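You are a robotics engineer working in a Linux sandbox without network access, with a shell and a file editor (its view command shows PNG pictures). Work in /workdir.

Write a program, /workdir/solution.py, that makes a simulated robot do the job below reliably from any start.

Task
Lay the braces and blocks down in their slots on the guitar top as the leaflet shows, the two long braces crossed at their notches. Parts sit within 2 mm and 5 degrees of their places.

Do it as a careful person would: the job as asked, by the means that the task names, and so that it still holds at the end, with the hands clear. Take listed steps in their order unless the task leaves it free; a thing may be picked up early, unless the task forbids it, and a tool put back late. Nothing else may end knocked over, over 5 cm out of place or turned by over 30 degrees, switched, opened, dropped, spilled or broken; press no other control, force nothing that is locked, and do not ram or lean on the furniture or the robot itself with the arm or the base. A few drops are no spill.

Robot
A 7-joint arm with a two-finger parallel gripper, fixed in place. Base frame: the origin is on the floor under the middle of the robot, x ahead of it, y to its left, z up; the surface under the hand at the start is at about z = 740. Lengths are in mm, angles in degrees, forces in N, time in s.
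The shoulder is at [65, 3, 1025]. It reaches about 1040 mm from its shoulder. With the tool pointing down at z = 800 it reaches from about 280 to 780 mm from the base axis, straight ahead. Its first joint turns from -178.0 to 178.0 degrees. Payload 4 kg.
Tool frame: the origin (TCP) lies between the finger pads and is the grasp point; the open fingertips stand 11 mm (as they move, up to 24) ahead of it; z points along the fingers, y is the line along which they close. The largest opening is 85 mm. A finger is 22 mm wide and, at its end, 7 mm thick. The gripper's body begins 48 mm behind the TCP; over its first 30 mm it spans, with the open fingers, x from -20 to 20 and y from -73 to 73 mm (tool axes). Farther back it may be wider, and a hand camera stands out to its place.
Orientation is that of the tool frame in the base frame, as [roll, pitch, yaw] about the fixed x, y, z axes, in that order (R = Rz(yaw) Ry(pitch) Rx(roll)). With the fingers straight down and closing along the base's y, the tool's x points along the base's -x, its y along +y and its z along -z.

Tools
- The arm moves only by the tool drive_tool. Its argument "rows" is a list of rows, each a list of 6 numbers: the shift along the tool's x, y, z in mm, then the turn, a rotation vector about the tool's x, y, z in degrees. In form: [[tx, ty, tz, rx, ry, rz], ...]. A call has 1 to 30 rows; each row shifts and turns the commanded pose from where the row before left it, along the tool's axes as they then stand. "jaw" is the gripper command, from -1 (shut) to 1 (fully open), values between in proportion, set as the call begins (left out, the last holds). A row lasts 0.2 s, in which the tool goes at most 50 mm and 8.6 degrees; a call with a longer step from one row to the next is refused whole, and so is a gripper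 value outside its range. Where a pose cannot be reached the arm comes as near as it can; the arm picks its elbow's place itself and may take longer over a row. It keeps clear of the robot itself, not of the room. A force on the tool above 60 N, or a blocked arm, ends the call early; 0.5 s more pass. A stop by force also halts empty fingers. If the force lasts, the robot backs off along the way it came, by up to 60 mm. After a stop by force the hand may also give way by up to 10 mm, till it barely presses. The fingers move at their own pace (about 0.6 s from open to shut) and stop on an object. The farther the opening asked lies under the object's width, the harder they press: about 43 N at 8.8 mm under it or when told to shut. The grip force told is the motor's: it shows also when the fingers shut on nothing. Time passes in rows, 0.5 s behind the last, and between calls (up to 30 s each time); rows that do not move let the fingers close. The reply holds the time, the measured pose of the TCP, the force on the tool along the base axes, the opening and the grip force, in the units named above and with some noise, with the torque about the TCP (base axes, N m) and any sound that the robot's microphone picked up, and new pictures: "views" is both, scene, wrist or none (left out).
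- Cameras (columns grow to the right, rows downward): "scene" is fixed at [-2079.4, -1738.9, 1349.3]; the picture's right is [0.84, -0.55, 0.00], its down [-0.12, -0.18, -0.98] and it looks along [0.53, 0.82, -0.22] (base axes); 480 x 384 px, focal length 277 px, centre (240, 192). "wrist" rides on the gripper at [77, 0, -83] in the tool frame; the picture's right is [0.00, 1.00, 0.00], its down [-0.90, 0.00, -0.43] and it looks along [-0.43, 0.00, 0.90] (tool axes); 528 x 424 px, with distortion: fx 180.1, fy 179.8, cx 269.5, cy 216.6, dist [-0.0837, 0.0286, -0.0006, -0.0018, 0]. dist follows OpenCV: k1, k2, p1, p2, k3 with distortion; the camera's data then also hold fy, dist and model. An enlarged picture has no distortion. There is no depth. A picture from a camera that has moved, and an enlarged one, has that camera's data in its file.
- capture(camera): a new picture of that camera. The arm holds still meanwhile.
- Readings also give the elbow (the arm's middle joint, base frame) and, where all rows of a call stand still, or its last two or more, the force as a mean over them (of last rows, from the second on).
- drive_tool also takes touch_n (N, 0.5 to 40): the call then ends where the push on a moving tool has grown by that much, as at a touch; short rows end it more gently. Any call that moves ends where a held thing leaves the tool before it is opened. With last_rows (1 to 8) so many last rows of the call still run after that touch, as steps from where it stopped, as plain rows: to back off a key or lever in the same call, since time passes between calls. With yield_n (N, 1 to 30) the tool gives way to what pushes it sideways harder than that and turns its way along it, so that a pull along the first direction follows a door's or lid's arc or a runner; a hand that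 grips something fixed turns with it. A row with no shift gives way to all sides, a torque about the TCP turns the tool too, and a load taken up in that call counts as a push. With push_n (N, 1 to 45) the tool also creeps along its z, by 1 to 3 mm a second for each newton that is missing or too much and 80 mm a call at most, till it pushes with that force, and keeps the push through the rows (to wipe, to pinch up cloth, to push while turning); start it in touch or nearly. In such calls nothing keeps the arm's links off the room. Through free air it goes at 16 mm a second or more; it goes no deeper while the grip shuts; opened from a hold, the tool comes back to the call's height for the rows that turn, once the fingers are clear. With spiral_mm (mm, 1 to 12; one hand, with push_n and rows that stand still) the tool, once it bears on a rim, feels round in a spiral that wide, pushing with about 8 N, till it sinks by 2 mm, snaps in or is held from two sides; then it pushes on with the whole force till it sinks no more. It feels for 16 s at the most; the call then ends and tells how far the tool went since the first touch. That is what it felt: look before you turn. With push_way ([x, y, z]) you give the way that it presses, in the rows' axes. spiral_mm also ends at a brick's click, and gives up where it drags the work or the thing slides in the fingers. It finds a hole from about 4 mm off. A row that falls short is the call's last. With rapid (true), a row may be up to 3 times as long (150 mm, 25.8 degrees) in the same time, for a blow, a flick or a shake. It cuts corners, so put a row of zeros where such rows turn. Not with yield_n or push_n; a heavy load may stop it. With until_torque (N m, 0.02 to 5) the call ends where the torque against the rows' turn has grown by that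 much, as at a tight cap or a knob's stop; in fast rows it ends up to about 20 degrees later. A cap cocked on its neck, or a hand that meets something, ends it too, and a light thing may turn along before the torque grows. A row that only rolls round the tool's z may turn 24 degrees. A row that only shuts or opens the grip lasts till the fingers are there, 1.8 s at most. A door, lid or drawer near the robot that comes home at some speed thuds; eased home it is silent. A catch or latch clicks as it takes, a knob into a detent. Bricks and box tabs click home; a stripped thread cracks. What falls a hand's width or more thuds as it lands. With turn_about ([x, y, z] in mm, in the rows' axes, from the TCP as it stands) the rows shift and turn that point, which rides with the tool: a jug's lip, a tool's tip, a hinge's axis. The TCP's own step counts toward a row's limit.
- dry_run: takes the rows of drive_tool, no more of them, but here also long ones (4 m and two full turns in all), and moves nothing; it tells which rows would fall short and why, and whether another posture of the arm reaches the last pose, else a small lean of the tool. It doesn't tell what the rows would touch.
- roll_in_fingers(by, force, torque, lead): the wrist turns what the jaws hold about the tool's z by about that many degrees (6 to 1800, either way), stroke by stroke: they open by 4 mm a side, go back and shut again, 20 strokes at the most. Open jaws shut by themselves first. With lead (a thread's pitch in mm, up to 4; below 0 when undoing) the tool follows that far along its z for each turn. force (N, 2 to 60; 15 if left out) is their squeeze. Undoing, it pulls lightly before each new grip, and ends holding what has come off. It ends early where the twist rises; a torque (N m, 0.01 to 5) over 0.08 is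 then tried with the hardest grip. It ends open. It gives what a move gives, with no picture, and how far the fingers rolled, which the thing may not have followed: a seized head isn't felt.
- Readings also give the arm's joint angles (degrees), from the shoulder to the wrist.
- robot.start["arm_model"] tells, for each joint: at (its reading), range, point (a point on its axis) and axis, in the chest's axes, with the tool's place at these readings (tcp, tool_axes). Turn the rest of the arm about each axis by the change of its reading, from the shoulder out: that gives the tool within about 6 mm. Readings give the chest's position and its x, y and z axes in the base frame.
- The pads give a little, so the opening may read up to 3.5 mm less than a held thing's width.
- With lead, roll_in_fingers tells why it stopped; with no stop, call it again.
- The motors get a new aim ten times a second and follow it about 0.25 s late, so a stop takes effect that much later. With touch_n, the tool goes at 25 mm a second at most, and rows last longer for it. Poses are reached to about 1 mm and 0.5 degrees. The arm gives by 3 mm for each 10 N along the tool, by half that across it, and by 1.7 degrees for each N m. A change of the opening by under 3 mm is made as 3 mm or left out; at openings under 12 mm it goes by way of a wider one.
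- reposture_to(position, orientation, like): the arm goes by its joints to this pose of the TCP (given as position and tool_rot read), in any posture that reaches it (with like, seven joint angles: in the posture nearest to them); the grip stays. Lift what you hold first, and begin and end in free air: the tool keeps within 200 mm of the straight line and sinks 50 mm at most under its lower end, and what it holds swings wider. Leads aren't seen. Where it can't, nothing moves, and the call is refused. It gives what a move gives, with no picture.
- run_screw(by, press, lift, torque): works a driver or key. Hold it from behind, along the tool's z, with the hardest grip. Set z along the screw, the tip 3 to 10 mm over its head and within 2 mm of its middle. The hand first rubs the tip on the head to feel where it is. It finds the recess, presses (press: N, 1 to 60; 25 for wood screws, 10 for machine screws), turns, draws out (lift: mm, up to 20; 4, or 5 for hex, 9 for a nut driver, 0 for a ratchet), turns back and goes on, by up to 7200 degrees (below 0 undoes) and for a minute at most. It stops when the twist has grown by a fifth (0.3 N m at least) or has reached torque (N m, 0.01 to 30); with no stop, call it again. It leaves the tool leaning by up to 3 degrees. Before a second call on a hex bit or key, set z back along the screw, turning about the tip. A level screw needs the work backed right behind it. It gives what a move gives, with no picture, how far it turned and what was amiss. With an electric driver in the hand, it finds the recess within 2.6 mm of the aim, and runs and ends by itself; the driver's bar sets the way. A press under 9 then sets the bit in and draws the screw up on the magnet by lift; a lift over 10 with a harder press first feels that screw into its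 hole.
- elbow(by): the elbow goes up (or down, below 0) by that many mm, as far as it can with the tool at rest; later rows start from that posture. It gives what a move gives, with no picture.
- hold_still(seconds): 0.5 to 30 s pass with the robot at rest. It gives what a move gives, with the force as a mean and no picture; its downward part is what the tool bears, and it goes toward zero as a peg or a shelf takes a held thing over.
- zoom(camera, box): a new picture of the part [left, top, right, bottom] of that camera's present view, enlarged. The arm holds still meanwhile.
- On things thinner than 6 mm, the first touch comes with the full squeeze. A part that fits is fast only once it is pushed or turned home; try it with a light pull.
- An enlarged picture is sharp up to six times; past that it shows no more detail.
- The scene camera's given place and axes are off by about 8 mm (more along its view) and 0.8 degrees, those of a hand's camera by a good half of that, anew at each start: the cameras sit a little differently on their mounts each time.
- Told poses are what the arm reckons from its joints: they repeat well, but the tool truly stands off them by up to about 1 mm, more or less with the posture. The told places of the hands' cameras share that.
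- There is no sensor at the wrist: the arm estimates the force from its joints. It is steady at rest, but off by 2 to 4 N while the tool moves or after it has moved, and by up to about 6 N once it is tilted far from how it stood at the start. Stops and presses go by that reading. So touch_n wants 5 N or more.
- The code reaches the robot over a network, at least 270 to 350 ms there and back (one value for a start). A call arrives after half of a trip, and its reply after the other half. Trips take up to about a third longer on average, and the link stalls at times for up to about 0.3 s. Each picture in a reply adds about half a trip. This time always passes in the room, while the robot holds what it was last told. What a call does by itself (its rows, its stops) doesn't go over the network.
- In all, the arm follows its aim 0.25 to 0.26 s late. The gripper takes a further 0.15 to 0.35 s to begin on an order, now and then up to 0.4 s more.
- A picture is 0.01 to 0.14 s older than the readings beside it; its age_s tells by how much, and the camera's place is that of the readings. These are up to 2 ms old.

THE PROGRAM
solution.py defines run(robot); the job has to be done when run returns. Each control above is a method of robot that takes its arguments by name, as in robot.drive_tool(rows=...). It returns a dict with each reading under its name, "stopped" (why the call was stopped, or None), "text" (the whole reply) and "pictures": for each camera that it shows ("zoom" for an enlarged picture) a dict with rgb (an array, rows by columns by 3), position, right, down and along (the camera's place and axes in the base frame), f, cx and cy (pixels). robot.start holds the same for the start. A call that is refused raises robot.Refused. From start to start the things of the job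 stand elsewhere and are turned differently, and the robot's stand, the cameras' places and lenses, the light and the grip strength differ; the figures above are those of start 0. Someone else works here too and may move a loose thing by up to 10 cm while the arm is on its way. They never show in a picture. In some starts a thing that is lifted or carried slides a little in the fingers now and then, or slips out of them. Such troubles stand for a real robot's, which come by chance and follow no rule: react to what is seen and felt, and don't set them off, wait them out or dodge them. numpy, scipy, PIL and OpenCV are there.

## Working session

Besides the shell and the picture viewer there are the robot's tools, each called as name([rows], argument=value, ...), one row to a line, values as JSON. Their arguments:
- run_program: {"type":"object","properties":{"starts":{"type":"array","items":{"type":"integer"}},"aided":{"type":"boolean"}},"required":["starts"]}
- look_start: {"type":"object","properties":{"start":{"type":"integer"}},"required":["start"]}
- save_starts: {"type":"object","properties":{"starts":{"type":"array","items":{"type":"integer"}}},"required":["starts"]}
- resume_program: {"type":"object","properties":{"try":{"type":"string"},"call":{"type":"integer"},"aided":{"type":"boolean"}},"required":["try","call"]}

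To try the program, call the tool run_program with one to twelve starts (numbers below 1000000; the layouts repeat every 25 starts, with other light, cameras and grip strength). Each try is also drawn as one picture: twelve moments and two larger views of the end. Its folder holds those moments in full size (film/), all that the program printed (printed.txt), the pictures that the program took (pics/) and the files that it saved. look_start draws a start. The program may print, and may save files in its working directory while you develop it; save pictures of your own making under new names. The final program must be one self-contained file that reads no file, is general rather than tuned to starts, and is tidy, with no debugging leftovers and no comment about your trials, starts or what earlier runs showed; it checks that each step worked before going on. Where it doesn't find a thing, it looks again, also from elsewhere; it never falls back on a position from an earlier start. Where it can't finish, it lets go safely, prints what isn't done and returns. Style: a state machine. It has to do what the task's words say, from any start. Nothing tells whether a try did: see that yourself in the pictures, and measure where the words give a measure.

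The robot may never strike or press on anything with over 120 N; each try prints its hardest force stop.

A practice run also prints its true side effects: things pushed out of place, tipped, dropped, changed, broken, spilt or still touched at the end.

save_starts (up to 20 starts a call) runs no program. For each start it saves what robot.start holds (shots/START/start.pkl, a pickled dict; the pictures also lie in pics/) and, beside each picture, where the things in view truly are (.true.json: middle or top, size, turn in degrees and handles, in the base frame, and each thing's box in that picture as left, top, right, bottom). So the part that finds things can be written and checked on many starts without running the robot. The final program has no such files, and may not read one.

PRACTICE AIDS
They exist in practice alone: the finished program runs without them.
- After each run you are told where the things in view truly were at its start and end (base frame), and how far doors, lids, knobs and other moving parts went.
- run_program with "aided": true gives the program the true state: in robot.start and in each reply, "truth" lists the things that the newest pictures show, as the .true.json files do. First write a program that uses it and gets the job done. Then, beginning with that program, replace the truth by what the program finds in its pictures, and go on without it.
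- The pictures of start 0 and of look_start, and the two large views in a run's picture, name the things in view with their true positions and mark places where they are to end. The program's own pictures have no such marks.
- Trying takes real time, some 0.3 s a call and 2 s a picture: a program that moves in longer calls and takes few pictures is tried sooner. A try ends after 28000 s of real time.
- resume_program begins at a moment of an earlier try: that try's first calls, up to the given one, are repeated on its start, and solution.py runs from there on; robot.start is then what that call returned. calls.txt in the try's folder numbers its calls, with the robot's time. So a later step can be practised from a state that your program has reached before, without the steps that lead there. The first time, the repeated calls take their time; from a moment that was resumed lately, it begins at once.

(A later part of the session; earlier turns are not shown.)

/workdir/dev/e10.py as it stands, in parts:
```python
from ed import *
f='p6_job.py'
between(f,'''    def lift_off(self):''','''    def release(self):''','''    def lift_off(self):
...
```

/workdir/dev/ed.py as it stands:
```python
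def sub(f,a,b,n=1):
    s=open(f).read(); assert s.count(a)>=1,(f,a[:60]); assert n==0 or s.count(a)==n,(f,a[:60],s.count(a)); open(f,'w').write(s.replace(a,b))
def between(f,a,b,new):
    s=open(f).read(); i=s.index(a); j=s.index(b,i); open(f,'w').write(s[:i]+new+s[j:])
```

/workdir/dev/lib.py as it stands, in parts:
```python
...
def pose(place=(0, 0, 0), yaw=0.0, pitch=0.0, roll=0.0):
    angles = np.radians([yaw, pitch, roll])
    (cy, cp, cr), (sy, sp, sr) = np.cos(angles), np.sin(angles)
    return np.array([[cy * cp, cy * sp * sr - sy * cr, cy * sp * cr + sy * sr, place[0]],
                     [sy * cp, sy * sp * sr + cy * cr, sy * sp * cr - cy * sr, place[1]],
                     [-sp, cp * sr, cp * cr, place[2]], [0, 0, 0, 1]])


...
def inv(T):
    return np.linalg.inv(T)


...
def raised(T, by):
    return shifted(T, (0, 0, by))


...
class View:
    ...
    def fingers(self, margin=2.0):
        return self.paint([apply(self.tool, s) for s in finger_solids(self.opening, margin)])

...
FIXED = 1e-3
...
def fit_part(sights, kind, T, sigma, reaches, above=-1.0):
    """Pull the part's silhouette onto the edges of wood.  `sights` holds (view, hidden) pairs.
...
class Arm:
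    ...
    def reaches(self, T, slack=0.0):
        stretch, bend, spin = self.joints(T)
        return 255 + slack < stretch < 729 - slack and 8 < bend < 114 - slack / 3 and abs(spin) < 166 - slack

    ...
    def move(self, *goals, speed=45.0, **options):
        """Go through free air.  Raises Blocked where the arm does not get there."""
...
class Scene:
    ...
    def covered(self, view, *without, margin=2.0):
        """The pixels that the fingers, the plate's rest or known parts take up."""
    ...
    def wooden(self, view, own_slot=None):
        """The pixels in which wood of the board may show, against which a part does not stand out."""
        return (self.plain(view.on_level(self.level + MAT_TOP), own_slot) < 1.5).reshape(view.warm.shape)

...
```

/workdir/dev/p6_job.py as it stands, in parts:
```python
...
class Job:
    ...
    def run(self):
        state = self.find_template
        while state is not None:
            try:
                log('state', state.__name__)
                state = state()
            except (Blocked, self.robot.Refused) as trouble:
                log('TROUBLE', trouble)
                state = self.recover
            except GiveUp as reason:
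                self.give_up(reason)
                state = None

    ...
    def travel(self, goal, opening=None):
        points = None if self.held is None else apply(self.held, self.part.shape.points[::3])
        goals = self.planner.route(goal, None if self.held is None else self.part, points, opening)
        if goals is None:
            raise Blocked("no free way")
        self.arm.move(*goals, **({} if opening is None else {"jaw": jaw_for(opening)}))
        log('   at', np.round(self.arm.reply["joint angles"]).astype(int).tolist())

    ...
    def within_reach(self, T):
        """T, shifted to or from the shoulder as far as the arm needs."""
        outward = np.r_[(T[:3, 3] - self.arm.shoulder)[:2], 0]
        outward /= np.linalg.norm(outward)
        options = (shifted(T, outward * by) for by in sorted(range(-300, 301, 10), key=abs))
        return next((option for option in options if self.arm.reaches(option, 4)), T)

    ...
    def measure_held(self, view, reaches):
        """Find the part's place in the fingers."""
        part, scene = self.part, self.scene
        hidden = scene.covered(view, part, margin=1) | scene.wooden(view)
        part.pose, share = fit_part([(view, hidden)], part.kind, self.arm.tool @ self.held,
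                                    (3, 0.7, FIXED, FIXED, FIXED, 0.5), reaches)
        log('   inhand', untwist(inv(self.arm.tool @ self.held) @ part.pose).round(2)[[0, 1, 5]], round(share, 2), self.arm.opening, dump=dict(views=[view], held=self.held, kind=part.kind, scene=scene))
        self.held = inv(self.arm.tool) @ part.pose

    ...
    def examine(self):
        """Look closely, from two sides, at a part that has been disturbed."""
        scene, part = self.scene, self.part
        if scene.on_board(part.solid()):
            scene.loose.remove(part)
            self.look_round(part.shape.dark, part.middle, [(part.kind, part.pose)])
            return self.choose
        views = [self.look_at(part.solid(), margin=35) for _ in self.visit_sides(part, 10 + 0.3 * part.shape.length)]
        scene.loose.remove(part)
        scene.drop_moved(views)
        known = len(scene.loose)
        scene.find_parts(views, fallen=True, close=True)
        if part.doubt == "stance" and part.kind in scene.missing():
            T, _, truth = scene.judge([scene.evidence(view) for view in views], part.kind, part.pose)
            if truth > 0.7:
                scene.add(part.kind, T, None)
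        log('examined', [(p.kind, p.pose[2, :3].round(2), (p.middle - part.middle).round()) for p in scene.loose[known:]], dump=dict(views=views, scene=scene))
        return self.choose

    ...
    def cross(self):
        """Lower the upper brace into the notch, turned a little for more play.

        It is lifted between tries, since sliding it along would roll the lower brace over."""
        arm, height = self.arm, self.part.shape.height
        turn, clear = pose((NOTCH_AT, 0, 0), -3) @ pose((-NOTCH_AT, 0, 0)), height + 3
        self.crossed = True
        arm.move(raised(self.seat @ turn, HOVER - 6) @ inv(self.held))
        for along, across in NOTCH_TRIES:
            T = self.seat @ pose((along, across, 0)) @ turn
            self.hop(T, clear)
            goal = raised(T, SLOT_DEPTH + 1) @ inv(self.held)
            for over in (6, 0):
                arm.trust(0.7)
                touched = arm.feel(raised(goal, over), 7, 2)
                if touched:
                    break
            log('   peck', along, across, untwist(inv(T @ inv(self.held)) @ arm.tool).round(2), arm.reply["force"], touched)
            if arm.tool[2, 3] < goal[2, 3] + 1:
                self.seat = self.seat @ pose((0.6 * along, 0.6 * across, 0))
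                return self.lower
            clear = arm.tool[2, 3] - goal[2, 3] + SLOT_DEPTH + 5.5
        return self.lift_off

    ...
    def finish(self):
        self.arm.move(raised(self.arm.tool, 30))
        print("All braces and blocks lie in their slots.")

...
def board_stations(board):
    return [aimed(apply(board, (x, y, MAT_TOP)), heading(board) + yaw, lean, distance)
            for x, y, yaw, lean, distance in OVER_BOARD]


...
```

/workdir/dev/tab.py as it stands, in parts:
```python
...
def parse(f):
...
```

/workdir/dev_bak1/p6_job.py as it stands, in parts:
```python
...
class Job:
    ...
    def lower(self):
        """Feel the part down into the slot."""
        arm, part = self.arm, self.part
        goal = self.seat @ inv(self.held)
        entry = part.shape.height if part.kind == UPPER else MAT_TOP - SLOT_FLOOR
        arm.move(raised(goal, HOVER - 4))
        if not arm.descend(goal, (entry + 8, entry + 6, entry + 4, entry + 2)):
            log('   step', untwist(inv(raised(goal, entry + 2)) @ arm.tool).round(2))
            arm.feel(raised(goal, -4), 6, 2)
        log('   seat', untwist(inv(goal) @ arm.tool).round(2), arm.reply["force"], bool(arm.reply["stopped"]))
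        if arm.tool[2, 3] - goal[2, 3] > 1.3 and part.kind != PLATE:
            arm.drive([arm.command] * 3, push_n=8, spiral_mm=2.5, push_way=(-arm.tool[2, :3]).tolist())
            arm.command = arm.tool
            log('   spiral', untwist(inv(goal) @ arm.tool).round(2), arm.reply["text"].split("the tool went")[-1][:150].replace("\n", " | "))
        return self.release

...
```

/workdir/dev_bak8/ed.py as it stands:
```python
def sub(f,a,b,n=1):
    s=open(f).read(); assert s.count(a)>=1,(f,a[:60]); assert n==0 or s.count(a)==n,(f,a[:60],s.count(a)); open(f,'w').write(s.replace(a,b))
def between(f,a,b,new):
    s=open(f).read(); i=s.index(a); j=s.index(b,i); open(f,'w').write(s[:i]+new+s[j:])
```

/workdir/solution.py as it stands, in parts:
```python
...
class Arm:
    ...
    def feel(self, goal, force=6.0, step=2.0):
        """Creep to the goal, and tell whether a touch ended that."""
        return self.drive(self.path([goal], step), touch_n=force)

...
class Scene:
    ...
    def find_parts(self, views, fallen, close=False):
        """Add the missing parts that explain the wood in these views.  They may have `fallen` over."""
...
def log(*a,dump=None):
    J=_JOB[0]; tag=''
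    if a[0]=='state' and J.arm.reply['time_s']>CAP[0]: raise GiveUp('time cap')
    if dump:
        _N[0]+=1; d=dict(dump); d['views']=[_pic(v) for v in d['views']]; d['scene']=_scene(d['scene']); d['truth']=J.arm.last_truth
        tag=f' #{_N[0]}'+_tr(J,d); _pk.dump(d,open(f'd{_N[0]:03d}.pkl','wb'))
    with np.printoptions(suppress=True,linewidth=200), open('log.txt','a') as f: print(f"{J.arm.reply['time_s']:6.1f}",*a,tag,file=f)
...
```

```bash
cd /workdir/dev; cp -r /workdir/dev /workdir/dev_bak9; python3 - <<'E'
from ed import *
sub('p6_job.py','''        """Find the part's place in the fingers."""
        part, scene = self.part, self.scene
        hidden = scene.covered(view, part, margin=1) | scene.wooden(view)
        part.pose, share = fit_part([(view, hidden)], part.kind, self.arm.tool @ self.held,
                                    (3, 0.7, FIXED, FIXED, FIXED, 0.5), reaches)
''','''        """Find the part's place in the fingers.  Its end counts only as far off as it was looked for."""
        part, scene, expected = self.part, self.scene, self.arm.tool @ self.held
        hidden = scene.covered(view, part, margin=1) | scene.wooden(view)
        T, share = fit_part([(view, hidden)], part.kind, expected, (3, 0.7, FIXED, FIXED, FIXED, 0.5), reaches)
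        along, most = (inv(expected) @ T)[0, 3], 1.6 * reaches[0]
        part.pose = T @ pose((np.clip(along, -most, most) - along, 0, 0))
''')
sub('p6_job.py','''        self.arm.move(raised(self.arm.tool, 30))
        print(''','''        self.travel(self.within_reach(board_stations(self.scene.board)[0]), 85)
        print(''')
E
grep -h " inhand " ../runs/056_start*/log.txt ../runs/060_start*/log.txt ../runs/05[34]_start*/log.txt | sed 's/\[/ /;s/\]/ /' | awk '{a=$3; if (a<0) a=-a; if (a>3.2) print}' | cut -c1-120 | head -50; cat p5_plan.py
```

```text
 139.3    inhand  -4.21 -0.3   0.04  0.59 16.8  #8 truth [-0.7  0.9 -0.3] -0 tilt 0
 160.1    inhand  -4.29 -0.   -0.    0.6 16.8  #10 truth [-0.6 -0.6 -1. ] -0 tilt 0
 799.6    inhand   9.13  0.04 -0.1   0.58 9.3  #64 truth [-9.4  1.3  0.1] -0 tilt 0
 829.5    inhand  -5.61 -0.03  0.23  0.73 8.7  #66 truth [-8.  -1.2  0.3] -0 tilt 0
 164.3    inhand  -4.21 -0.    0.    0.6 16.7  #10 truth [-1.1  0.6  0.2] -0 tilt 0
 148.1    inhand  -4.15 -0.    0.09  0.58 16.7  #8 truth [-0.3  0.5 -1.6] -0 tilt 0
 588.8    inhand  -11.66   0.     0.37  0.9 9.2  #53 truth [52.8  0.  -0.5] 0 tilt 0
 592.9    inhand  -8.9  -0.02 -0.04  0.87 8.8  #54 truth [43.5 -0.1 -0.6] 0 tilt 0
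 641.9    inhand  -11.15  -0.01   0.02  0.92 8.8  #55 truth [32.7 -0.2 -1.1] -0 tilt 1
 648.9    inhand  -8.22  0.04 -0.15  0.98 8.8  #56 truth [24.5  0.4 -0.1] 0 tilt 0
 141.9    inhand  -4.1  -0.19  0.    0.61 16.6  #8 truth [ 0.4 -1.3 -0.4] -0 tilt 0
 140.7    inhand  -4.   -0.51  0.19  0.63 17.3  #8 truth [-0.5  0.5 -0.6] 0 tilt 1


# ------------------------------------------------------------------ room for the hand
ABOVE, HOVER, MOST_LEAN = 70.0, 32.0, 68.0
ROLL_FROM, ROLL_ROOM, ROLL_GRIP, PINNING = 31.0, 82.0, 1.5, (6.0, 3.0)
PAD = np.array([(x, 0, -z) for x in np.arange(-10.5, 11) for z in np.arange(0.25, 24, 0.5)])


def skin(points, step):
    """Points about `step` apart on the hull of these points."""
    found = []
    for a, b, c in points[ConvexHull(points).simplices]:
        count = int(max(np.linalg.norm(b - a), np.linalg.norm(c - a), np.linalg.norm(c - b)) / step) + 1
        weights = np.array([(i, j, count - i - j) for i in range(count + 1) for j in range(count + 1 - i)])
        found.append(weights @ np.array([a, b, c]) / count)
    found = np.vstack([points] + found)
    return np.vstack([points, found[np.unique(np.floor(found / step), axis=0, return_index=True)[1]]])


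@functools.lru_cache(maxsize=None)
def hand_points(opening):
    body, *fingers = finger_solids(opening)
    housing = [corners((-42, -45, -330), (42, 45, -78)), corners((40, -45, -125), (102, 45, -68))]
    return np.vstack([skin(solid, step) for solid, step in
                      zip([body] + fingers + housing, (10, 3, 4, 6, 3, 4, 6, 25, 12))])


class Room:
    """The scene's solids, for asking how far points keep off them."""

    def __init__(self, scene, *without, mat=True):
        self.scene = scene
        solids = [s for i, s in enumerate(scene.fixtures()) if mat or i not in (1, 2)]
        solids += scene.rest_bars() + [part.solid() for part in scene.parts(*without)]
        self.solids = [(s.min(0) - 30, s.max(0) + 30, np.unique(ConvexHull(s).equations.round(5), axis=0))
                       for s in solids]
        self.to_board = inv(scene.board)

    def clearance(self, points):
        """The least distance to a solid or a wall, 30 at the most."""
        least = min(30.0, *(self.scene.bounds[1] - apply(self.to_board, points)[:, :2].max(0)))
        lowest, highest = points.min(0), points.max(0)
        for low, high, planes in self.solids:
            if (lowest < high).all() and (highest > low).all():
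                near = points[((points > low) & (points < high)).all(1)]
                least = (near @ planes[:, :3].T + planes[:, 3]).max(1).min(initial=least)
        return least

    def around_hand(self, T, opening):
        return self.clearance(apply(T, hand_points(round(opening))))


# ------------------------------------------------------------------ ways to take and lay a part
# `lean` and `roll` are those of the hand as it sets the part down.
Grasp = collections.namedtuple("Grasp", "tool opening width lean roll purpose")
Stroke = collections.namedtuple("Stroke", "start end arc result")
LAY, MOVE, TURN = "lay in its slot", "move into the open", "turn onto its foot"


def seatings(kind, T):
    """The poses in which a part of this kind is as good as at T."""
    shape = SHAPES[kind]
    step = 360 if kind in (LOWER, UPPER) else 90 if shape.length == shape.width else 180
    return [T @ pose(yaw=turn) for turn in range(0, 360, step)]


def cross_section(part, frame):
    """The frame moved under the part's cross-section there, its width, and the height of its lower shoulder."""
    points = apply(inv(frame) @ part.pose, part.shape.points)
    _, y, z = points[np.abs(points[:, 0]) < np.abs(points[:, 0]).min() + 5].T
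    middle = (y.min() + y.max()) / 2
    top = min(z[y <= middle].max(), z[y >= middle].max())
    return frame @ pose((0, middle, z.min())), np.ptp(y), top - z.min()


def rights(part, frame):
    """Whether a quarter turn that brings the frame's x upwards gets the part nearer to its foot."""
    before, after = part.pose[2, 2], frame[:3, 0] @ part.pose[:3, 2]
    return after > before + 0.5 if part.shape.scalloped else abs(after) > 0.5


def within(zone, points):
    """Whether any of the points lies in the box whose half axes are those of the frame `zone`."""
    return (np.abs(apply(inv(zone), points)) < 1).all(1).any()


def needs_rolling(part):
    """Whether it is one of the longer braces and lies on its side."""
    return part.shape.scalloped and part.shape.length > 70 and abs(part.pose[2, 1]) > 0.95


class Planner:
    """Chooses grasps, ways and places that the arm reaches and that touch nothing."""

    def __init__(self, arm, scene):
        self.arm, self.scene = arm, scene
        self.failed, self.kept_free = [], collections.deque(maxlen=2)

    def workable(self, T):
        return self.arm.reaches(T, 1) and self.arm.reaches(raised(T, ABOVE), 1)

    def laying(self, part, held, seat, width, room=None):
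        """The best seat for a part that is held so, with its cost; None if the hand does not fit."""
        room, options = room or Room(self.scene, part, mat=False), []
        for T in seatings(part.kind, seat):
            tool = T @ inv(held)
            lowest = apply(tool, hand_points(round(width)))[:, 2].min() - self.scene.level
            if tool[2, 2] < -0.85 and lowest > SLOT_FLOOR + 0.4 and self.workable(tool):
                gap = room.around_hand(tool, width + RELEASE)
                if gap > 0.5:
                    spin = self.arm.joints(tool)[2]
                    options.append((3 * max(0, 3.5 - gap) + max(0, MAT_TOP - lowest) + (spin / 110) ** 2, T))
        return min(options, key=lambda option: option[0], default=None)

    def holds(self, part, purpose, daring):
        """Ways to hold the part, as (cost, frame, width, top, tips' height, lean, roll, skew)."""
        frame, axes = stance(part)
        frame = pose((*part.middle[:2], part.solid()[:, 2].min()), heading(frame))
        shape, height = part.shape, part.shape.size[axes[2]]
        for turn in (0, 180, 90, 270):
            along, across = axes[:2] if turn % 180 == 0 else axes[1::-1]
            span, width = shape.size[[along, across]]
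            if width > 70 or (shape.scalloped and axes[2] == 2 and across == 0):
                continue
            best, best_lean, reach, side = 0.0, 0, max(span / 2 - 8, 5), frame @ pose(yaw=turn)
            if purpose == LAY:
                lows = {max(min(SLOT_DEPTH + 0.7, height - 3.9), height - depth) if height > 5 else 1.0
                        for depth in (min(0.62 * height, 19), 0.42 * height, 4.0)}
                best, reach = 42.0 if span > 250 else 0.0, 25 if span > 100 else 0.15 * span
                tilts = [(lean, 0, 0) for lean in (0, 6, -6, 12, -12, 18, 24)
                         if abs(lean) < 2.2 * height and (across == 1 or span == width)]
            elif purpose == TURN:
                lows, best, best_lean, reach = {max(1.0, height - 20)}, max(0.0, 9.5 - span / 2), MOST_LEAN - 90, 1
                tilts = [(lean, 0, 0) for lean in (0, -11, -22) if rights(part, side)
                         and -lean < 3.5 * (height - 7) + 1 and MOST_LEAN - lean > np.degrees(np.arctan2(span, height)) + 10]
            else:
                reach = max(shape.rise[0, 0] - FINGER_HALF, 1) if shape.scalloped and across == 2 else reach
                tilts = list(itertools.product((0, 10, -10, 20, -20, 30, 40), (0, 7, -7, 14, -14), (0, 20, -20, 35, -35)))
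                tilts = tilts if daring else [(0, 0, 0), (10, 0, 0), (-10, 0, 0)]
            for offset in best + reach * np.array([0, 0.3, -0.3, 0.6, -0.6, 1, -1]):
                at, top = side @ pose((offset, 0, 0)), height if axes[2] != 2 or along else shape.top(offset)
                if purpose == MOVE:
                    at, width, top = cross_section(part, at)
                    over_mat = self.scene.level + MAT_TOP + 1.0 - at[2, 3]
                    lows = {max(1.0, low) for low in (top - 22, 0.45 * top, top - 4, over_mat) if low < top - 1.5}
                for low, (lean, roll, skew) in itertools.product(lows, tilts):
                    overlap = top - low - (width + 11) * abs(np.sin(np.radians(roll)))
                    if overlap > (2.5 if purpose != MOVE or roll else 1.5 if daring else 2.9 + abs(lean) / 10):
                        cost = (3 * abs(offset - best) / reach + 5 * (low - min(lows)) / height + 12 * max(0, 2.5 - overlap)
                                + ((lean - best_lean) / 10) ** 2 + (roll / 4) ** 2 + (skew / 9) ** 2)
                        yield cost, at, width, top, low, lean, roll, skew

    def grasp(self, part, purpose, seat=None, daring=False):
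        """The cost of the best grasp for this purpose, and the grasp; None if there is no room for one.

        Slanting and shallow grasps are for `daring` moves, and for parts that do not lie flat on the bench.
        """
        room, at_slot, best = Room(self.scene, part), Room(self.scene, part, mat=False), (np.inf, None)
        holds = self.holds(part, purpose, daring or not self.scene.lies_flat(part))
        for cost, frame, width, top, low, lean, roll, skew in sorted(holds, key=lambda hold: hold[0]):
            if cost >= best[0]:
                break
            tool = hand((0, 0, 0), skew, lean, roll) @ pose((0, 0, -tip_length(width)))
            if not self.arm.reaches(frame @ raised(tool, low), -15):
                continue
            span = width / np.cos(np.radians(skew)) + 2 * FINGER_HALF * abs(np.tan(np.radians(skew)))
            for play in (6.0, 3.5, 2.0):
                opening = max(span + 2 * play, 12.0)
                lowest = min(apply(tool, hand_points(round(o)))[:, 2].min() for o in (width, min(opening, 85)))
                T = raised(tool, low - lowest)
                pad = apply(T, PAD + (0, 0, tip_length(width)))
                T = frame @ shifted(T, -np.r_[pad[pad[:, 2] < top].mean(0)[:2], 0])
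                fits = opening <= 85 and apply(T, hand_points(round(width)))[:, 2].min() > self.scene.level + 0.5
                gap = room.around_hand(T, opening) if fits and self.workable(T) else -1
                gap = min(gap, room.around_hand(T, width) + 1) if gap > 0.7 and purpose == MOVE else gap
                total = cost + 2.5 * max(0, 4 - gap) + (6 - play) + (self.arm.joints(T)[2] / 110) ** 2
                total += 8 * sum(np.linalg.norm((T - other)[:3] * (30, 0, 30, 1)) < 8 for other in self.failed)
                if gap > 0.7 and total < best[0]:
                    laying = self.laying(part, inv(T) @ part.pose, seat, width, at_slot) if purpose == LAY else (0,)
                    if laying is not None and total + laying[0] < best[0]:
                        best = total + laying[0], Grasp(T, opening, width, MOST_LEAN if purpose == TURN else lean, roll / 2, purpose)
        return best

    def hover(self, part, held, seat):
        """The hand's pose beside the slot in which the camera has the part against plain ground."""
        room, options = Room(self.scene, part), []
        seen = part.shape.points[apply(held, part.shape.points)[:, 0] > -FINGER_HALF]
        ahead = apply(held, seen)[:, 0]
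        for along, side, aside in itertools.product((0, 8, -8, 16, -16), (1, -1), (10, 16, 22, 28)):
            T = raised(seat, HOVER) @ pose((along, side * (part.shape.width + aside), 0))
            tool, points = T @ inv(held), apply(T, seen)
            eye = apply(tool, CAMERA_PLACE)
            behind = eye + (points - eye) * (self.scene.level + MAT_TOP - eye[2]) / (points[:, 2:] - eye[2])
            plain = np.minimum(self.scene.plain(behind), 5.0)
            if self.arm.reaches(tool) and room.clearance(points) > 8:
                worth = 2 * plain[ahead > ahead.max() - 2].mean() + plain.mean()
                options.append((worth - (abs(along) + aside) / 20, tool))
        return max(options, key=lambda option: option[0], default=(0, raised(seat, ABOVE) @ inv(held)))[1]

    def on_rim(self, part, held, seat, width):
        """Where the part is to rest on the mat first, a little aside."""
        level = raised(seat, SLOT_DEPTH)
        room = Room(self.scene, part, mat=False)

        def worth(T):
            gaps = room.around_hand(T @ inv(held), width), room.clearance(apply(raised(T, -0.2), part.shape.points))
            return min(*gaps, 2.5) - np.linalg.norm(T[:2, 3] - self.scene.board[:2, 3]) / 20

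        return max((level @ pose((0, aside, 0)) for aside in (2.6, -2.6)), key=worth)

    def walls(self, lengths):
        """Frames at the foot of the board's side edges, that far from a corner, x pointing outwards."""
        return [self.scene.board @ pose((end * (BOARD_HALF[0] - length), BOARD_SHIFT + side * BOARD_HALF[1], 0), 90 * side)
                for length, end, side in itertools.product(lengths, (1, -1), (1, -1))]

    def rolling_places(self, part):
        """The zones by the board in which the part may be rolled up, each with the loose parts in the way."""
        scene, half, found = self.scene, part.shape.length / 2, []
        room = Room(scene, *scene.loose)
        for wall in self.walls((45, 80, 115, 150)):
            line = apply(wall, np.linspace((ROLL_FROM, -half, 4), (ROLL_FROM, half, 4), 30))
            tools = [wall @ hand((x, 0, tip_length(0)), turn) for x, turn in ((ROLL_FROM + 26, 0), (ROLL_FROM, 90), (ROLL_FROM, -90))]
            if (scene.on_bench(line, 28) and room.clearance(line) > 23
                    and all(self.workable(T) and room.around_hand(T, 20) > 3 for T in tools)):
                zone = wall @ np.diag([ROLL_ROOM, half + 17, 1000, 1])
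                found.append((zone, [p for p in scene.loose if p is not part and within(zone, apply(p.pose, p.shape.points))]))
        return sorted(found, key=lambda place: len(place[1]))

    def places(self, part, held, grasp):
        """The hand's poses, but for their height, for setting the part down, with margins; the best first."""
        scene, here, options = self.scene, self.arm.tool, []
        lying = Part(part.kind, hand((0, 0, 0), 0, grasp.lean, grasp.roll) @ held)
        if needs_rolling(lying):
            facing = np.degrees(np.arctan2(lying.pose[1, 2], lying.pose[0, 2]))
            for zone in (zone for zone, in_the_way in self.rolling_places(part) if not in_the_way):
                tool = hand((0, 0, 0), heading(zone) - facing, grasp.lean, grasp.roll)
                yield shifted(tool, apply(zone, (ROLL_FROM / ROLL_ROOM, 0, 0)) - Part(part.kind, tool @ held).middle), 12
        for x, y, turn in itertools.product(range(-140, 400, 30), range(-540, 541, 30), range(-120, 121, 30)):
            tool = hand(apply(scene.board, (x, y, 0)), heading(scene.board) + turn, grasp.lean, grasp.roll)
            if 370 < np.linalg.norm((tool[:3, 3] - self.arm.shoulder)[:2]) < 660 and abs(y) > BOARD_HALF[1] + 30:
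                outwards = (tool @ held)[:3, 2] @ scene.board[:3, 0]
                options.append((np.linalg.norm((tool - here)[:2, 3]) + abs(wrap(hand_angles(tool)[0] - hand_angles(here)[0]))
                                - 300 * outwards + 2 * max(0, abs(turn) - 90), tool))
        options.sort(key=lambda option: option[0])
        for margin, (_, tool) in itertools.product((29, 15, 8), options):
            if not any(within(zone, apply(tool @ held, part.shape.points[::3])) for zone in self.kept_free):
                yield tool, margin

    def free_place(self, part, held, grasp, avoid):
        """The hand's pose for setting the part down: in the open, or by the board if it is to be rolled up."""
        room, scene = Room(self.scene, part), self.scene
        points = apply(held, part.shape.points[::3])
        solid = np.vstack([apply(held, part.shape.vertices), hand_points(round(grasp.width))])
        for tool, margin in self.places(part, held, grasp):
            tool = raised(tool, scene.level - apply(tool, solid)[:, 2].min())
            if (self.workable(tool) and all(np.linalg.norm((tool[:3, 3] - other)[:2]) > 70 for other in avoid)
                    and scene.on_bench(apply(tool, points), 25)
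                    and room.clearance(apply(tool, points)) > margin
                    and room.around_hand(tool, min(grasp.width + RELEASE, 85)) > margin / 8
                    and self.route(raised(tool, 25), part, points) is not None):
                return tool
        return None

    def best_stroke(self, part, options):
        """Of (worth, stroke) pairs, the best one that the shut hand has room for."""
        room, good = Room(self.scene, part), []
        for worth, stroke in options:
            gaps = [room.around_hand(T, 0) for T in stroke[:2]]
            if min(gaps) > 0.6 and all(self.workable(T) for T in stroke[:2]):
                good.append((worth + 3 * min(gaps[0], 5) - abs(self.arm.joints(stroke.start)[2]) / 100, stroke))
        return max(good, key=lambda option: option[0], default=(0, None))[1]

    def drag(self, part):
        """A pull on the part's top that brings it to where the fingers fit round it."""
        room, (frame, axes), steps = Room(self.scene, part), stance(part), []
        frame, width, _ = cross_section(part, pose(part.middle, heading(frame)))
        points = apply(raised(part.pose, 1.5), part.shape.points)
        local, length = apply(inv(frame) @ part.pose, part.shape.points), part.shape.size[axes[0]]
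        grips = [frame @ hand((x * length, 0, tip_length(width) + 1.5), 0) for x in (0, 0.25, -0.25)]
        for angle, way in itertools.product(range(0, 360, 45), (14, 22, 32, 48, 70)):
            step = (frame @ pose(yaw=angle))[:3, 0] * way
            free = min(room.clearance(points + step * share) for share in (0.25, 0.5, 0.75, 1))
            if self.scene.on_bench(points + step, 5) and free > min(room.clearance(points), 1) - 0.5:
                gap = max(room.around_hand(shifted(T, step), min(width + 10, 85)) - 2 * (T is not grips[0]) for T in grips)
                steps += [(3 * min(gap, 8) - way / 8, step)] if gap > 1 else []
        options = []
        for (worth, step), x, y, turn in itertools.product(sorted(steps, key=lambda option: -option[0])[:4],
                                                           (0, 0.2 * length, -0.2 * length), range(-9, 10, 2), range(0, 360, 90)):
            if abs(y) < width / 2 + 4:
                top, across = local[np.abs(local[:, 0] - x) < FINGER_HALF, 2].max(), step @ frame[:3, 1]
                behind = (FINGER_HALF if turn % 180 else FINGER_THICK) - y * np.sign(across) - width / 2
                may_topple = abs(across) > 1 and top > 1.3 * width and behind < 1.5
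                start = frame @ hand((x, y, top + tip_length(0)), turn)
                options.append((worth - abs(x) / 8 - abs(y) - 20 * may_topple,
                                Stroke(start, raised(shifted(start, step), -3), [], shifted(part.pose, 0.8 * step))))
        return self.best_stroke(part, options)

    def tipping(self, part):
        """A push that brings a fallen part nearer to its foot."""
        frame, axes = stance(part)
        width, height = part.shape.size[axes[1:]]
        strokes = self.rolling if width > height else self.toppling
        sides = [side for side in (frame @ pose(yaw=yaw) for yaw in (90, 270)) if rights(part, side)]
        return self.best_stroke(part, ((0, stroke) for side in sides for stroke in strokes(part, side, width, height)))

    def toppling(self, part, side, width, height):
        """Strokes that press on the far edge of a part that stands tall, and draw it over."""
        fallen = apply(side @ pose((-width / 2, 0, 0), pitch=-90) @ pose((width / 2, 0, 0)) @ inv(side), part.solid())
        swept = np.vstack([fallen - by * side[:3, 0] for by in (0, 8)])
        if Room(self.scene, part).clearance(skin(swept, 4) + (0, 0, 1)) > 2 and self.scene.on_bench(swept, 8):
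            angles, hold = np.radians(np.arange(0, 49, 6)), min(3.0, width / 2)
            arc = [(hold * (cos - 1) - height * sin, 0, hold * sin + height * (cos - 1))
                   for sin, cos in zip(np.sin(angles), np.cos(angles))]
            for turn in (0, 180):
                start = side @ hand((hold - width / 2 - FINGER_HALF, 0, height + tip_length(0)), turn)
                yield Stroke(start, raised(start, -1.5), np.array(arc) @ side[:3, :3].T, shifted(part.pose, -height * side[:3, 0]))

    def rolling(self, part, side, width, height):
        """Pushes from this side that pin a flat part to the board, lift it and roll it over the edge."""
        for wall in self.walls((BOARD_HALF[0],)):
            out, along, _ = apply(inv(wall), side[:3, 3])
            if wall[:3, 0] @ side[:3, 0] > 0.96 and -2 < out - width / 2 < 35 and abs(along) < BOARD_HALF[0] - 30:
                edge, angles = wall @ pose((0, along, 0)), np.radians(np.arange(0, 91, 15))
                near, high, tip = width - PINNING[0], width - PINNING[1], tip_length(0)
                way = [(near, 0, z) for z in np.linspace(ROLL_GRIP, BOARD_TOP, 4)[:-1]]
                way += [(near * cos, 0, BOARD_TOP + high * sin) for sin, cos in zip(np.sin(angles), np.cos(angles))]
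                way += [(x, 0, BOARD_TOP + high) for x in (-3.5, -7)]
                upright = edge @ pose((-9, 0, BOARD_TOP), pitch=-90) @ pose((width / 2, 0, -height / 2)) @ inv(side)
                for turn in (0, 180):
                    yield Stroke(edge @ hand((out + width / 2 + FINGER_HALF + 8, 0, tip), turn),
                                 edge @ hand((near + FINGER_HALF, 0, tip + ROLL_GRIP), turn),
                                 (np.array(way) - way[0]) @ edge[:3, :3].T, upright @ part.pose)

    def route(self, goal, carried=None, points=None, opening=None):
        """Goals that take the hand, and the points that it carries, up, across and down to `goal`."""
        room, here = Room(self.scene, carried), self.arm.tool
        body = np.vstack([hand_points(round(opening or self.arm.opening))] + ([] if points is None else [points]))

        def lifted(T, height):
            return raised(T, max(0.0, self.scene.level + height - apply(T, body)[:, 2].min()))

        def drawn_in(T, by):
            return shifted(T, -by * self.scene.board[:3, 0])

        best = (-np.inf, None)
        for back, height in itertools.product((0, 80, 160), (48, 66, 110)):
            ends = [lifted(here, height), lifted(goal, height)]
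            vias = [drawn_in(T, min(back, max(0.0, apply(room.to_board, T[:3, 3])[0]))) for T in ends]
            goals = [ends[0]] + (vias if back else []) + [ends[1]]
            poses = self.arm.path(goals[1:], 22.0, goals[0], 4.0)
            if all(self.arm.reaches(T, -6) for T in poses):
                gap = min(room.clearance(apply(T, body)) for T in poses)
                if gap > best[0]:
                    best = gap, goals + [goal]
                if gap > 14:
                    break
        at_ends = min(room.clearance(apply(lifted(T, 48), body)) for T in (here, goal))
        return best[1] if best[0] > np.clip(at_ends - 1.5, 0, 3) else None
```

```bash
cd /workdir/dev; python3 - <<'E'
from ed import *
sub('p6_job.py','''            except (Blocked, self.robot.Refused) as trouble:
                log('TROUBLE', trouble)
                state = self.recover
            except GiveUp as reason:
''','''            except (Blocked, self.robot.Refused):
                log('TROUBLE', __import__('sys').exc_info()[1])
                state = self.recover
            except Exception as reason:  # GiveUp, or anything unforeseen: the hand is made safe all the same
                log('GIVEUP', __import__('traceback').format_exc())
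''')
sub('p6_job.py','''                touched = arm.feel(raised(goal, over), 7, 2)
                if touched:
                    break
''','''                if arm.feel(raised(goal, over), 7, 2):
                    break
''')
sub('p6_job.py','''arm.reply["force"], touched)''','''arm.reply["force"], bool(arm.reply["stopped"]))''')
sub('p6_job.py','''        T, share = fit_part([(view, hidden)], part.kind, expected, (3, 0.7, FIXED, FIXED, FIXED, 0.5), reaches)
''','''        T, _ = fit_part([(view, hidden)], part.kind, expected, (3, 0.7, FIXED, FIXED, FIXED, 0.5), reaches)
''')
sub('p6_job.py','''.round(2)[[0, 1, 5]], round(share, 2), self.arm.opening''','''.round(2)[[0, 1, 5]], round(_, 2), self.arm.opening''')
E
cat > fin.py <<'E'
import re,ast,sys
parts='p1_geo p2_vis p2b_fit p3_arm p4_scene p5_plan p6_job'.split()
t='\n\n\n'.join(open(f'/workdir/dev/{p}.py').read().strip('\n') for p in parts)+'\n'
t=''.join(l for l in t.splitlines(True) if not re.match(r'\s*log\(',l))
# `known` is only needed by the development log
t=t.replace('        known = len(scene.loose)\n        scene.find_parts(views, fallen=True, close=True)','        scene.find_parts(views, fallen=True, close=True)')
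assert 'log(' not in t
open(sys.argv[1] if len(sys.argv)>1 else '/workdir/solution.py','w').write(t)
tree=ast.parse(t)
names=[n.id for n in ast.walk(tree) if isinstance(n,ast.Name) and isinstance(n.ctx,ast.Load)]+[n.attr for n in ast.walk(tree) if isinstance(n,ast.Attribute) and isinstance(n.ctx,ast.Load)]
for n in ast.walk(tree):
    if isinstance(n,(ast.FunctionDef,ast.ClassDef)) and n.name not in names and not n.name.startswith('__'): print('unused def',n.name)
    if isinstance(n,ast.Attribute) and isinstance(n.ctx,ast.Store) and n.attr not in names: print('unused attr',n.attr)
    if isinstance(n,ast.FunctionDef):
        ld={m.id for m in ast.walk(n) if isinstance(m,ast.Name) and isinstance(m.ctx,ast.Load)}
        for m in ast.walk(n):
            if isinstance(m,ast.Name) and isinstance(m.ctx,ast.Store) and m.id not in ld and m.id!='_': print('unused local',n.name,m.id)
        for a in n.args.args:
            if a.arg not in ld and a.arg!='self': print('unused arg',n.name,a.arg)
for n in tree.body:
    if isinstance(n,ast.Assign):
        for m in ast.walk(n):
            if isinstance(m,ast.Name) and isinstance(m.ctx,ast.Store) and m.id not in names: print('unused global',m.id)
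L=t.splitlines(); print(len(L),'lines; over 120:',sum(len(l)>120 for l in L))
E
python3 fin.py /tmp/final.py; grep -n '.\{121,\}' /tmp/final.py | cut -c1-170; python3 -m pyflakes /tmp/final.py 2>&1 | head -3
```

```text
unused local votes count
unused local votes count
unused local select cost
unused local recover arm
unused local give_up arm
unused global RIM_SLOT
2177 lines; over 120: 23
215:                     corners((LEAFLET_RIDGE, -LEAFLET_HALF[1], 0), (LEAFLET_RIDGE + 10, LEAFLET_HALF[1], LEAFLET_HEIGHT))])
225:        solids.append(corners((-FINGER_HALF - m, s * (gap + 3), tip - 20), (FINGER_HALF + m, s * (gap + 14.3), tip - 5.5)))
829:        return (np.abs(apply(inv(self.board), points)[..., :2] - (0, BOARD_SHIFT)) < np.array(BOARD_HALF) - 3).all(-1).any()
847:        hole = flat([sound_hole(1.5, MAT_TOP)], 1) & ~(flat([sound_hole(-6, BOARD_TOP)]) & flat([sound_hole(-6, MAT_TOP)]))
908:        tinted = ndimage.binary_opening(tinted & (view.yellow > 0.08 * view.brightness + 3) & ~bare_bench(view), np.ones((3, 3)))
980:            showing = [view for view in views if view.faces(points) and view.inside(view.project(points), 8).mean() > 0.3]
998:                fits += self.best_fit(evidence, self.guesses(views, masks, window, labels[window] == label, fallen), fallen)
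1036:            points, labels = self.hull([self.evidence_by_hue(view, dark) for view in views], range(3, 46, 6), GRID, least)
1222:                         and -lean < 3.5 * (height - 7) + 1 and MOST_LEAN - lean > np.degrees(np.arctan2(span, height)) + 10]
1225:                tilts = list(itertools.product((0, 10, -10, 20, -20, 30, 40), (0, 7, -7, 14, -14), (0, 20, -20, 35, -35)))
1236:                        cost = (3 * abs(offset - best) / reach + 5 * (low - min(lows)) / height + 12 * max(0, 2.5 - overlap)
1268:                        best = total + laying[0], Grasp(T, opening, width, MOST_LEAN if purpose == TURN else lean, roll / 2, purpose)
1300:        return [self.scene.board @ pose((end * (BOARD_HALF[0] - length), BOARD_SHIFT + side * BOARD_HALF[1], 0), 90 * side)
1309:            tools = [wall @ hand((x, 0, tip_length(0)), turn) for x, turn in ((ROLL_FROM + 26, 0), (ROLL_FROM, 90), (ROLL_FROM, -90))]
1313:                found.append((zone, [p for p in scene.loose if p is not part and within(zone, apply(p.pose, p.shape.points))]))
1324:                yield shifted(tool, apply(zone, (ROLL_FROM / ROLL_ROOM, 0, 0)) - Part(part.kind, tool @ held).middle), 12
1329:                options.append((np.linalg.norm((tool - here)[:2, 3]) + abs(wrap(hand_angles(tool)[0] - hand_angles(here)[0]))
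1371:                gap = max(room.around_hand(shifted(T, step), min(width + 10, 85)) - 2 * (T is not grips[0]) for T in grips)
1375:                                                           (0, 0.2 * length, -0.2 * length), range(-9, 10, 2), range(0, 360, 90)):
1403:                yield Stroke(start, raised(start, -1.5), np.array(arc) @ side[:3, :3].T, shifted(part.pose, -height * side[:3, 0]))
1460:NOTCH_TRIES = [(0, 0), (1, 0), (-1, 0), (0, 1), (0, -1), (1.4, 1), (-1.4, -1), (1.4, -1), (-1.4, 1), (2.2, 0), (-2.2, 0)]
1791:        """Pick the part for the slot, and what to do with it first.  A failed crossing puts the lower brace in doubt."""
1888:        if not max(width - 3.5, 1.0) < arm.opening < min(width + (6 if grasp.purpose == MOVE else 2), grasp.opening - 2):
python3.13: No module named pyflakes
```

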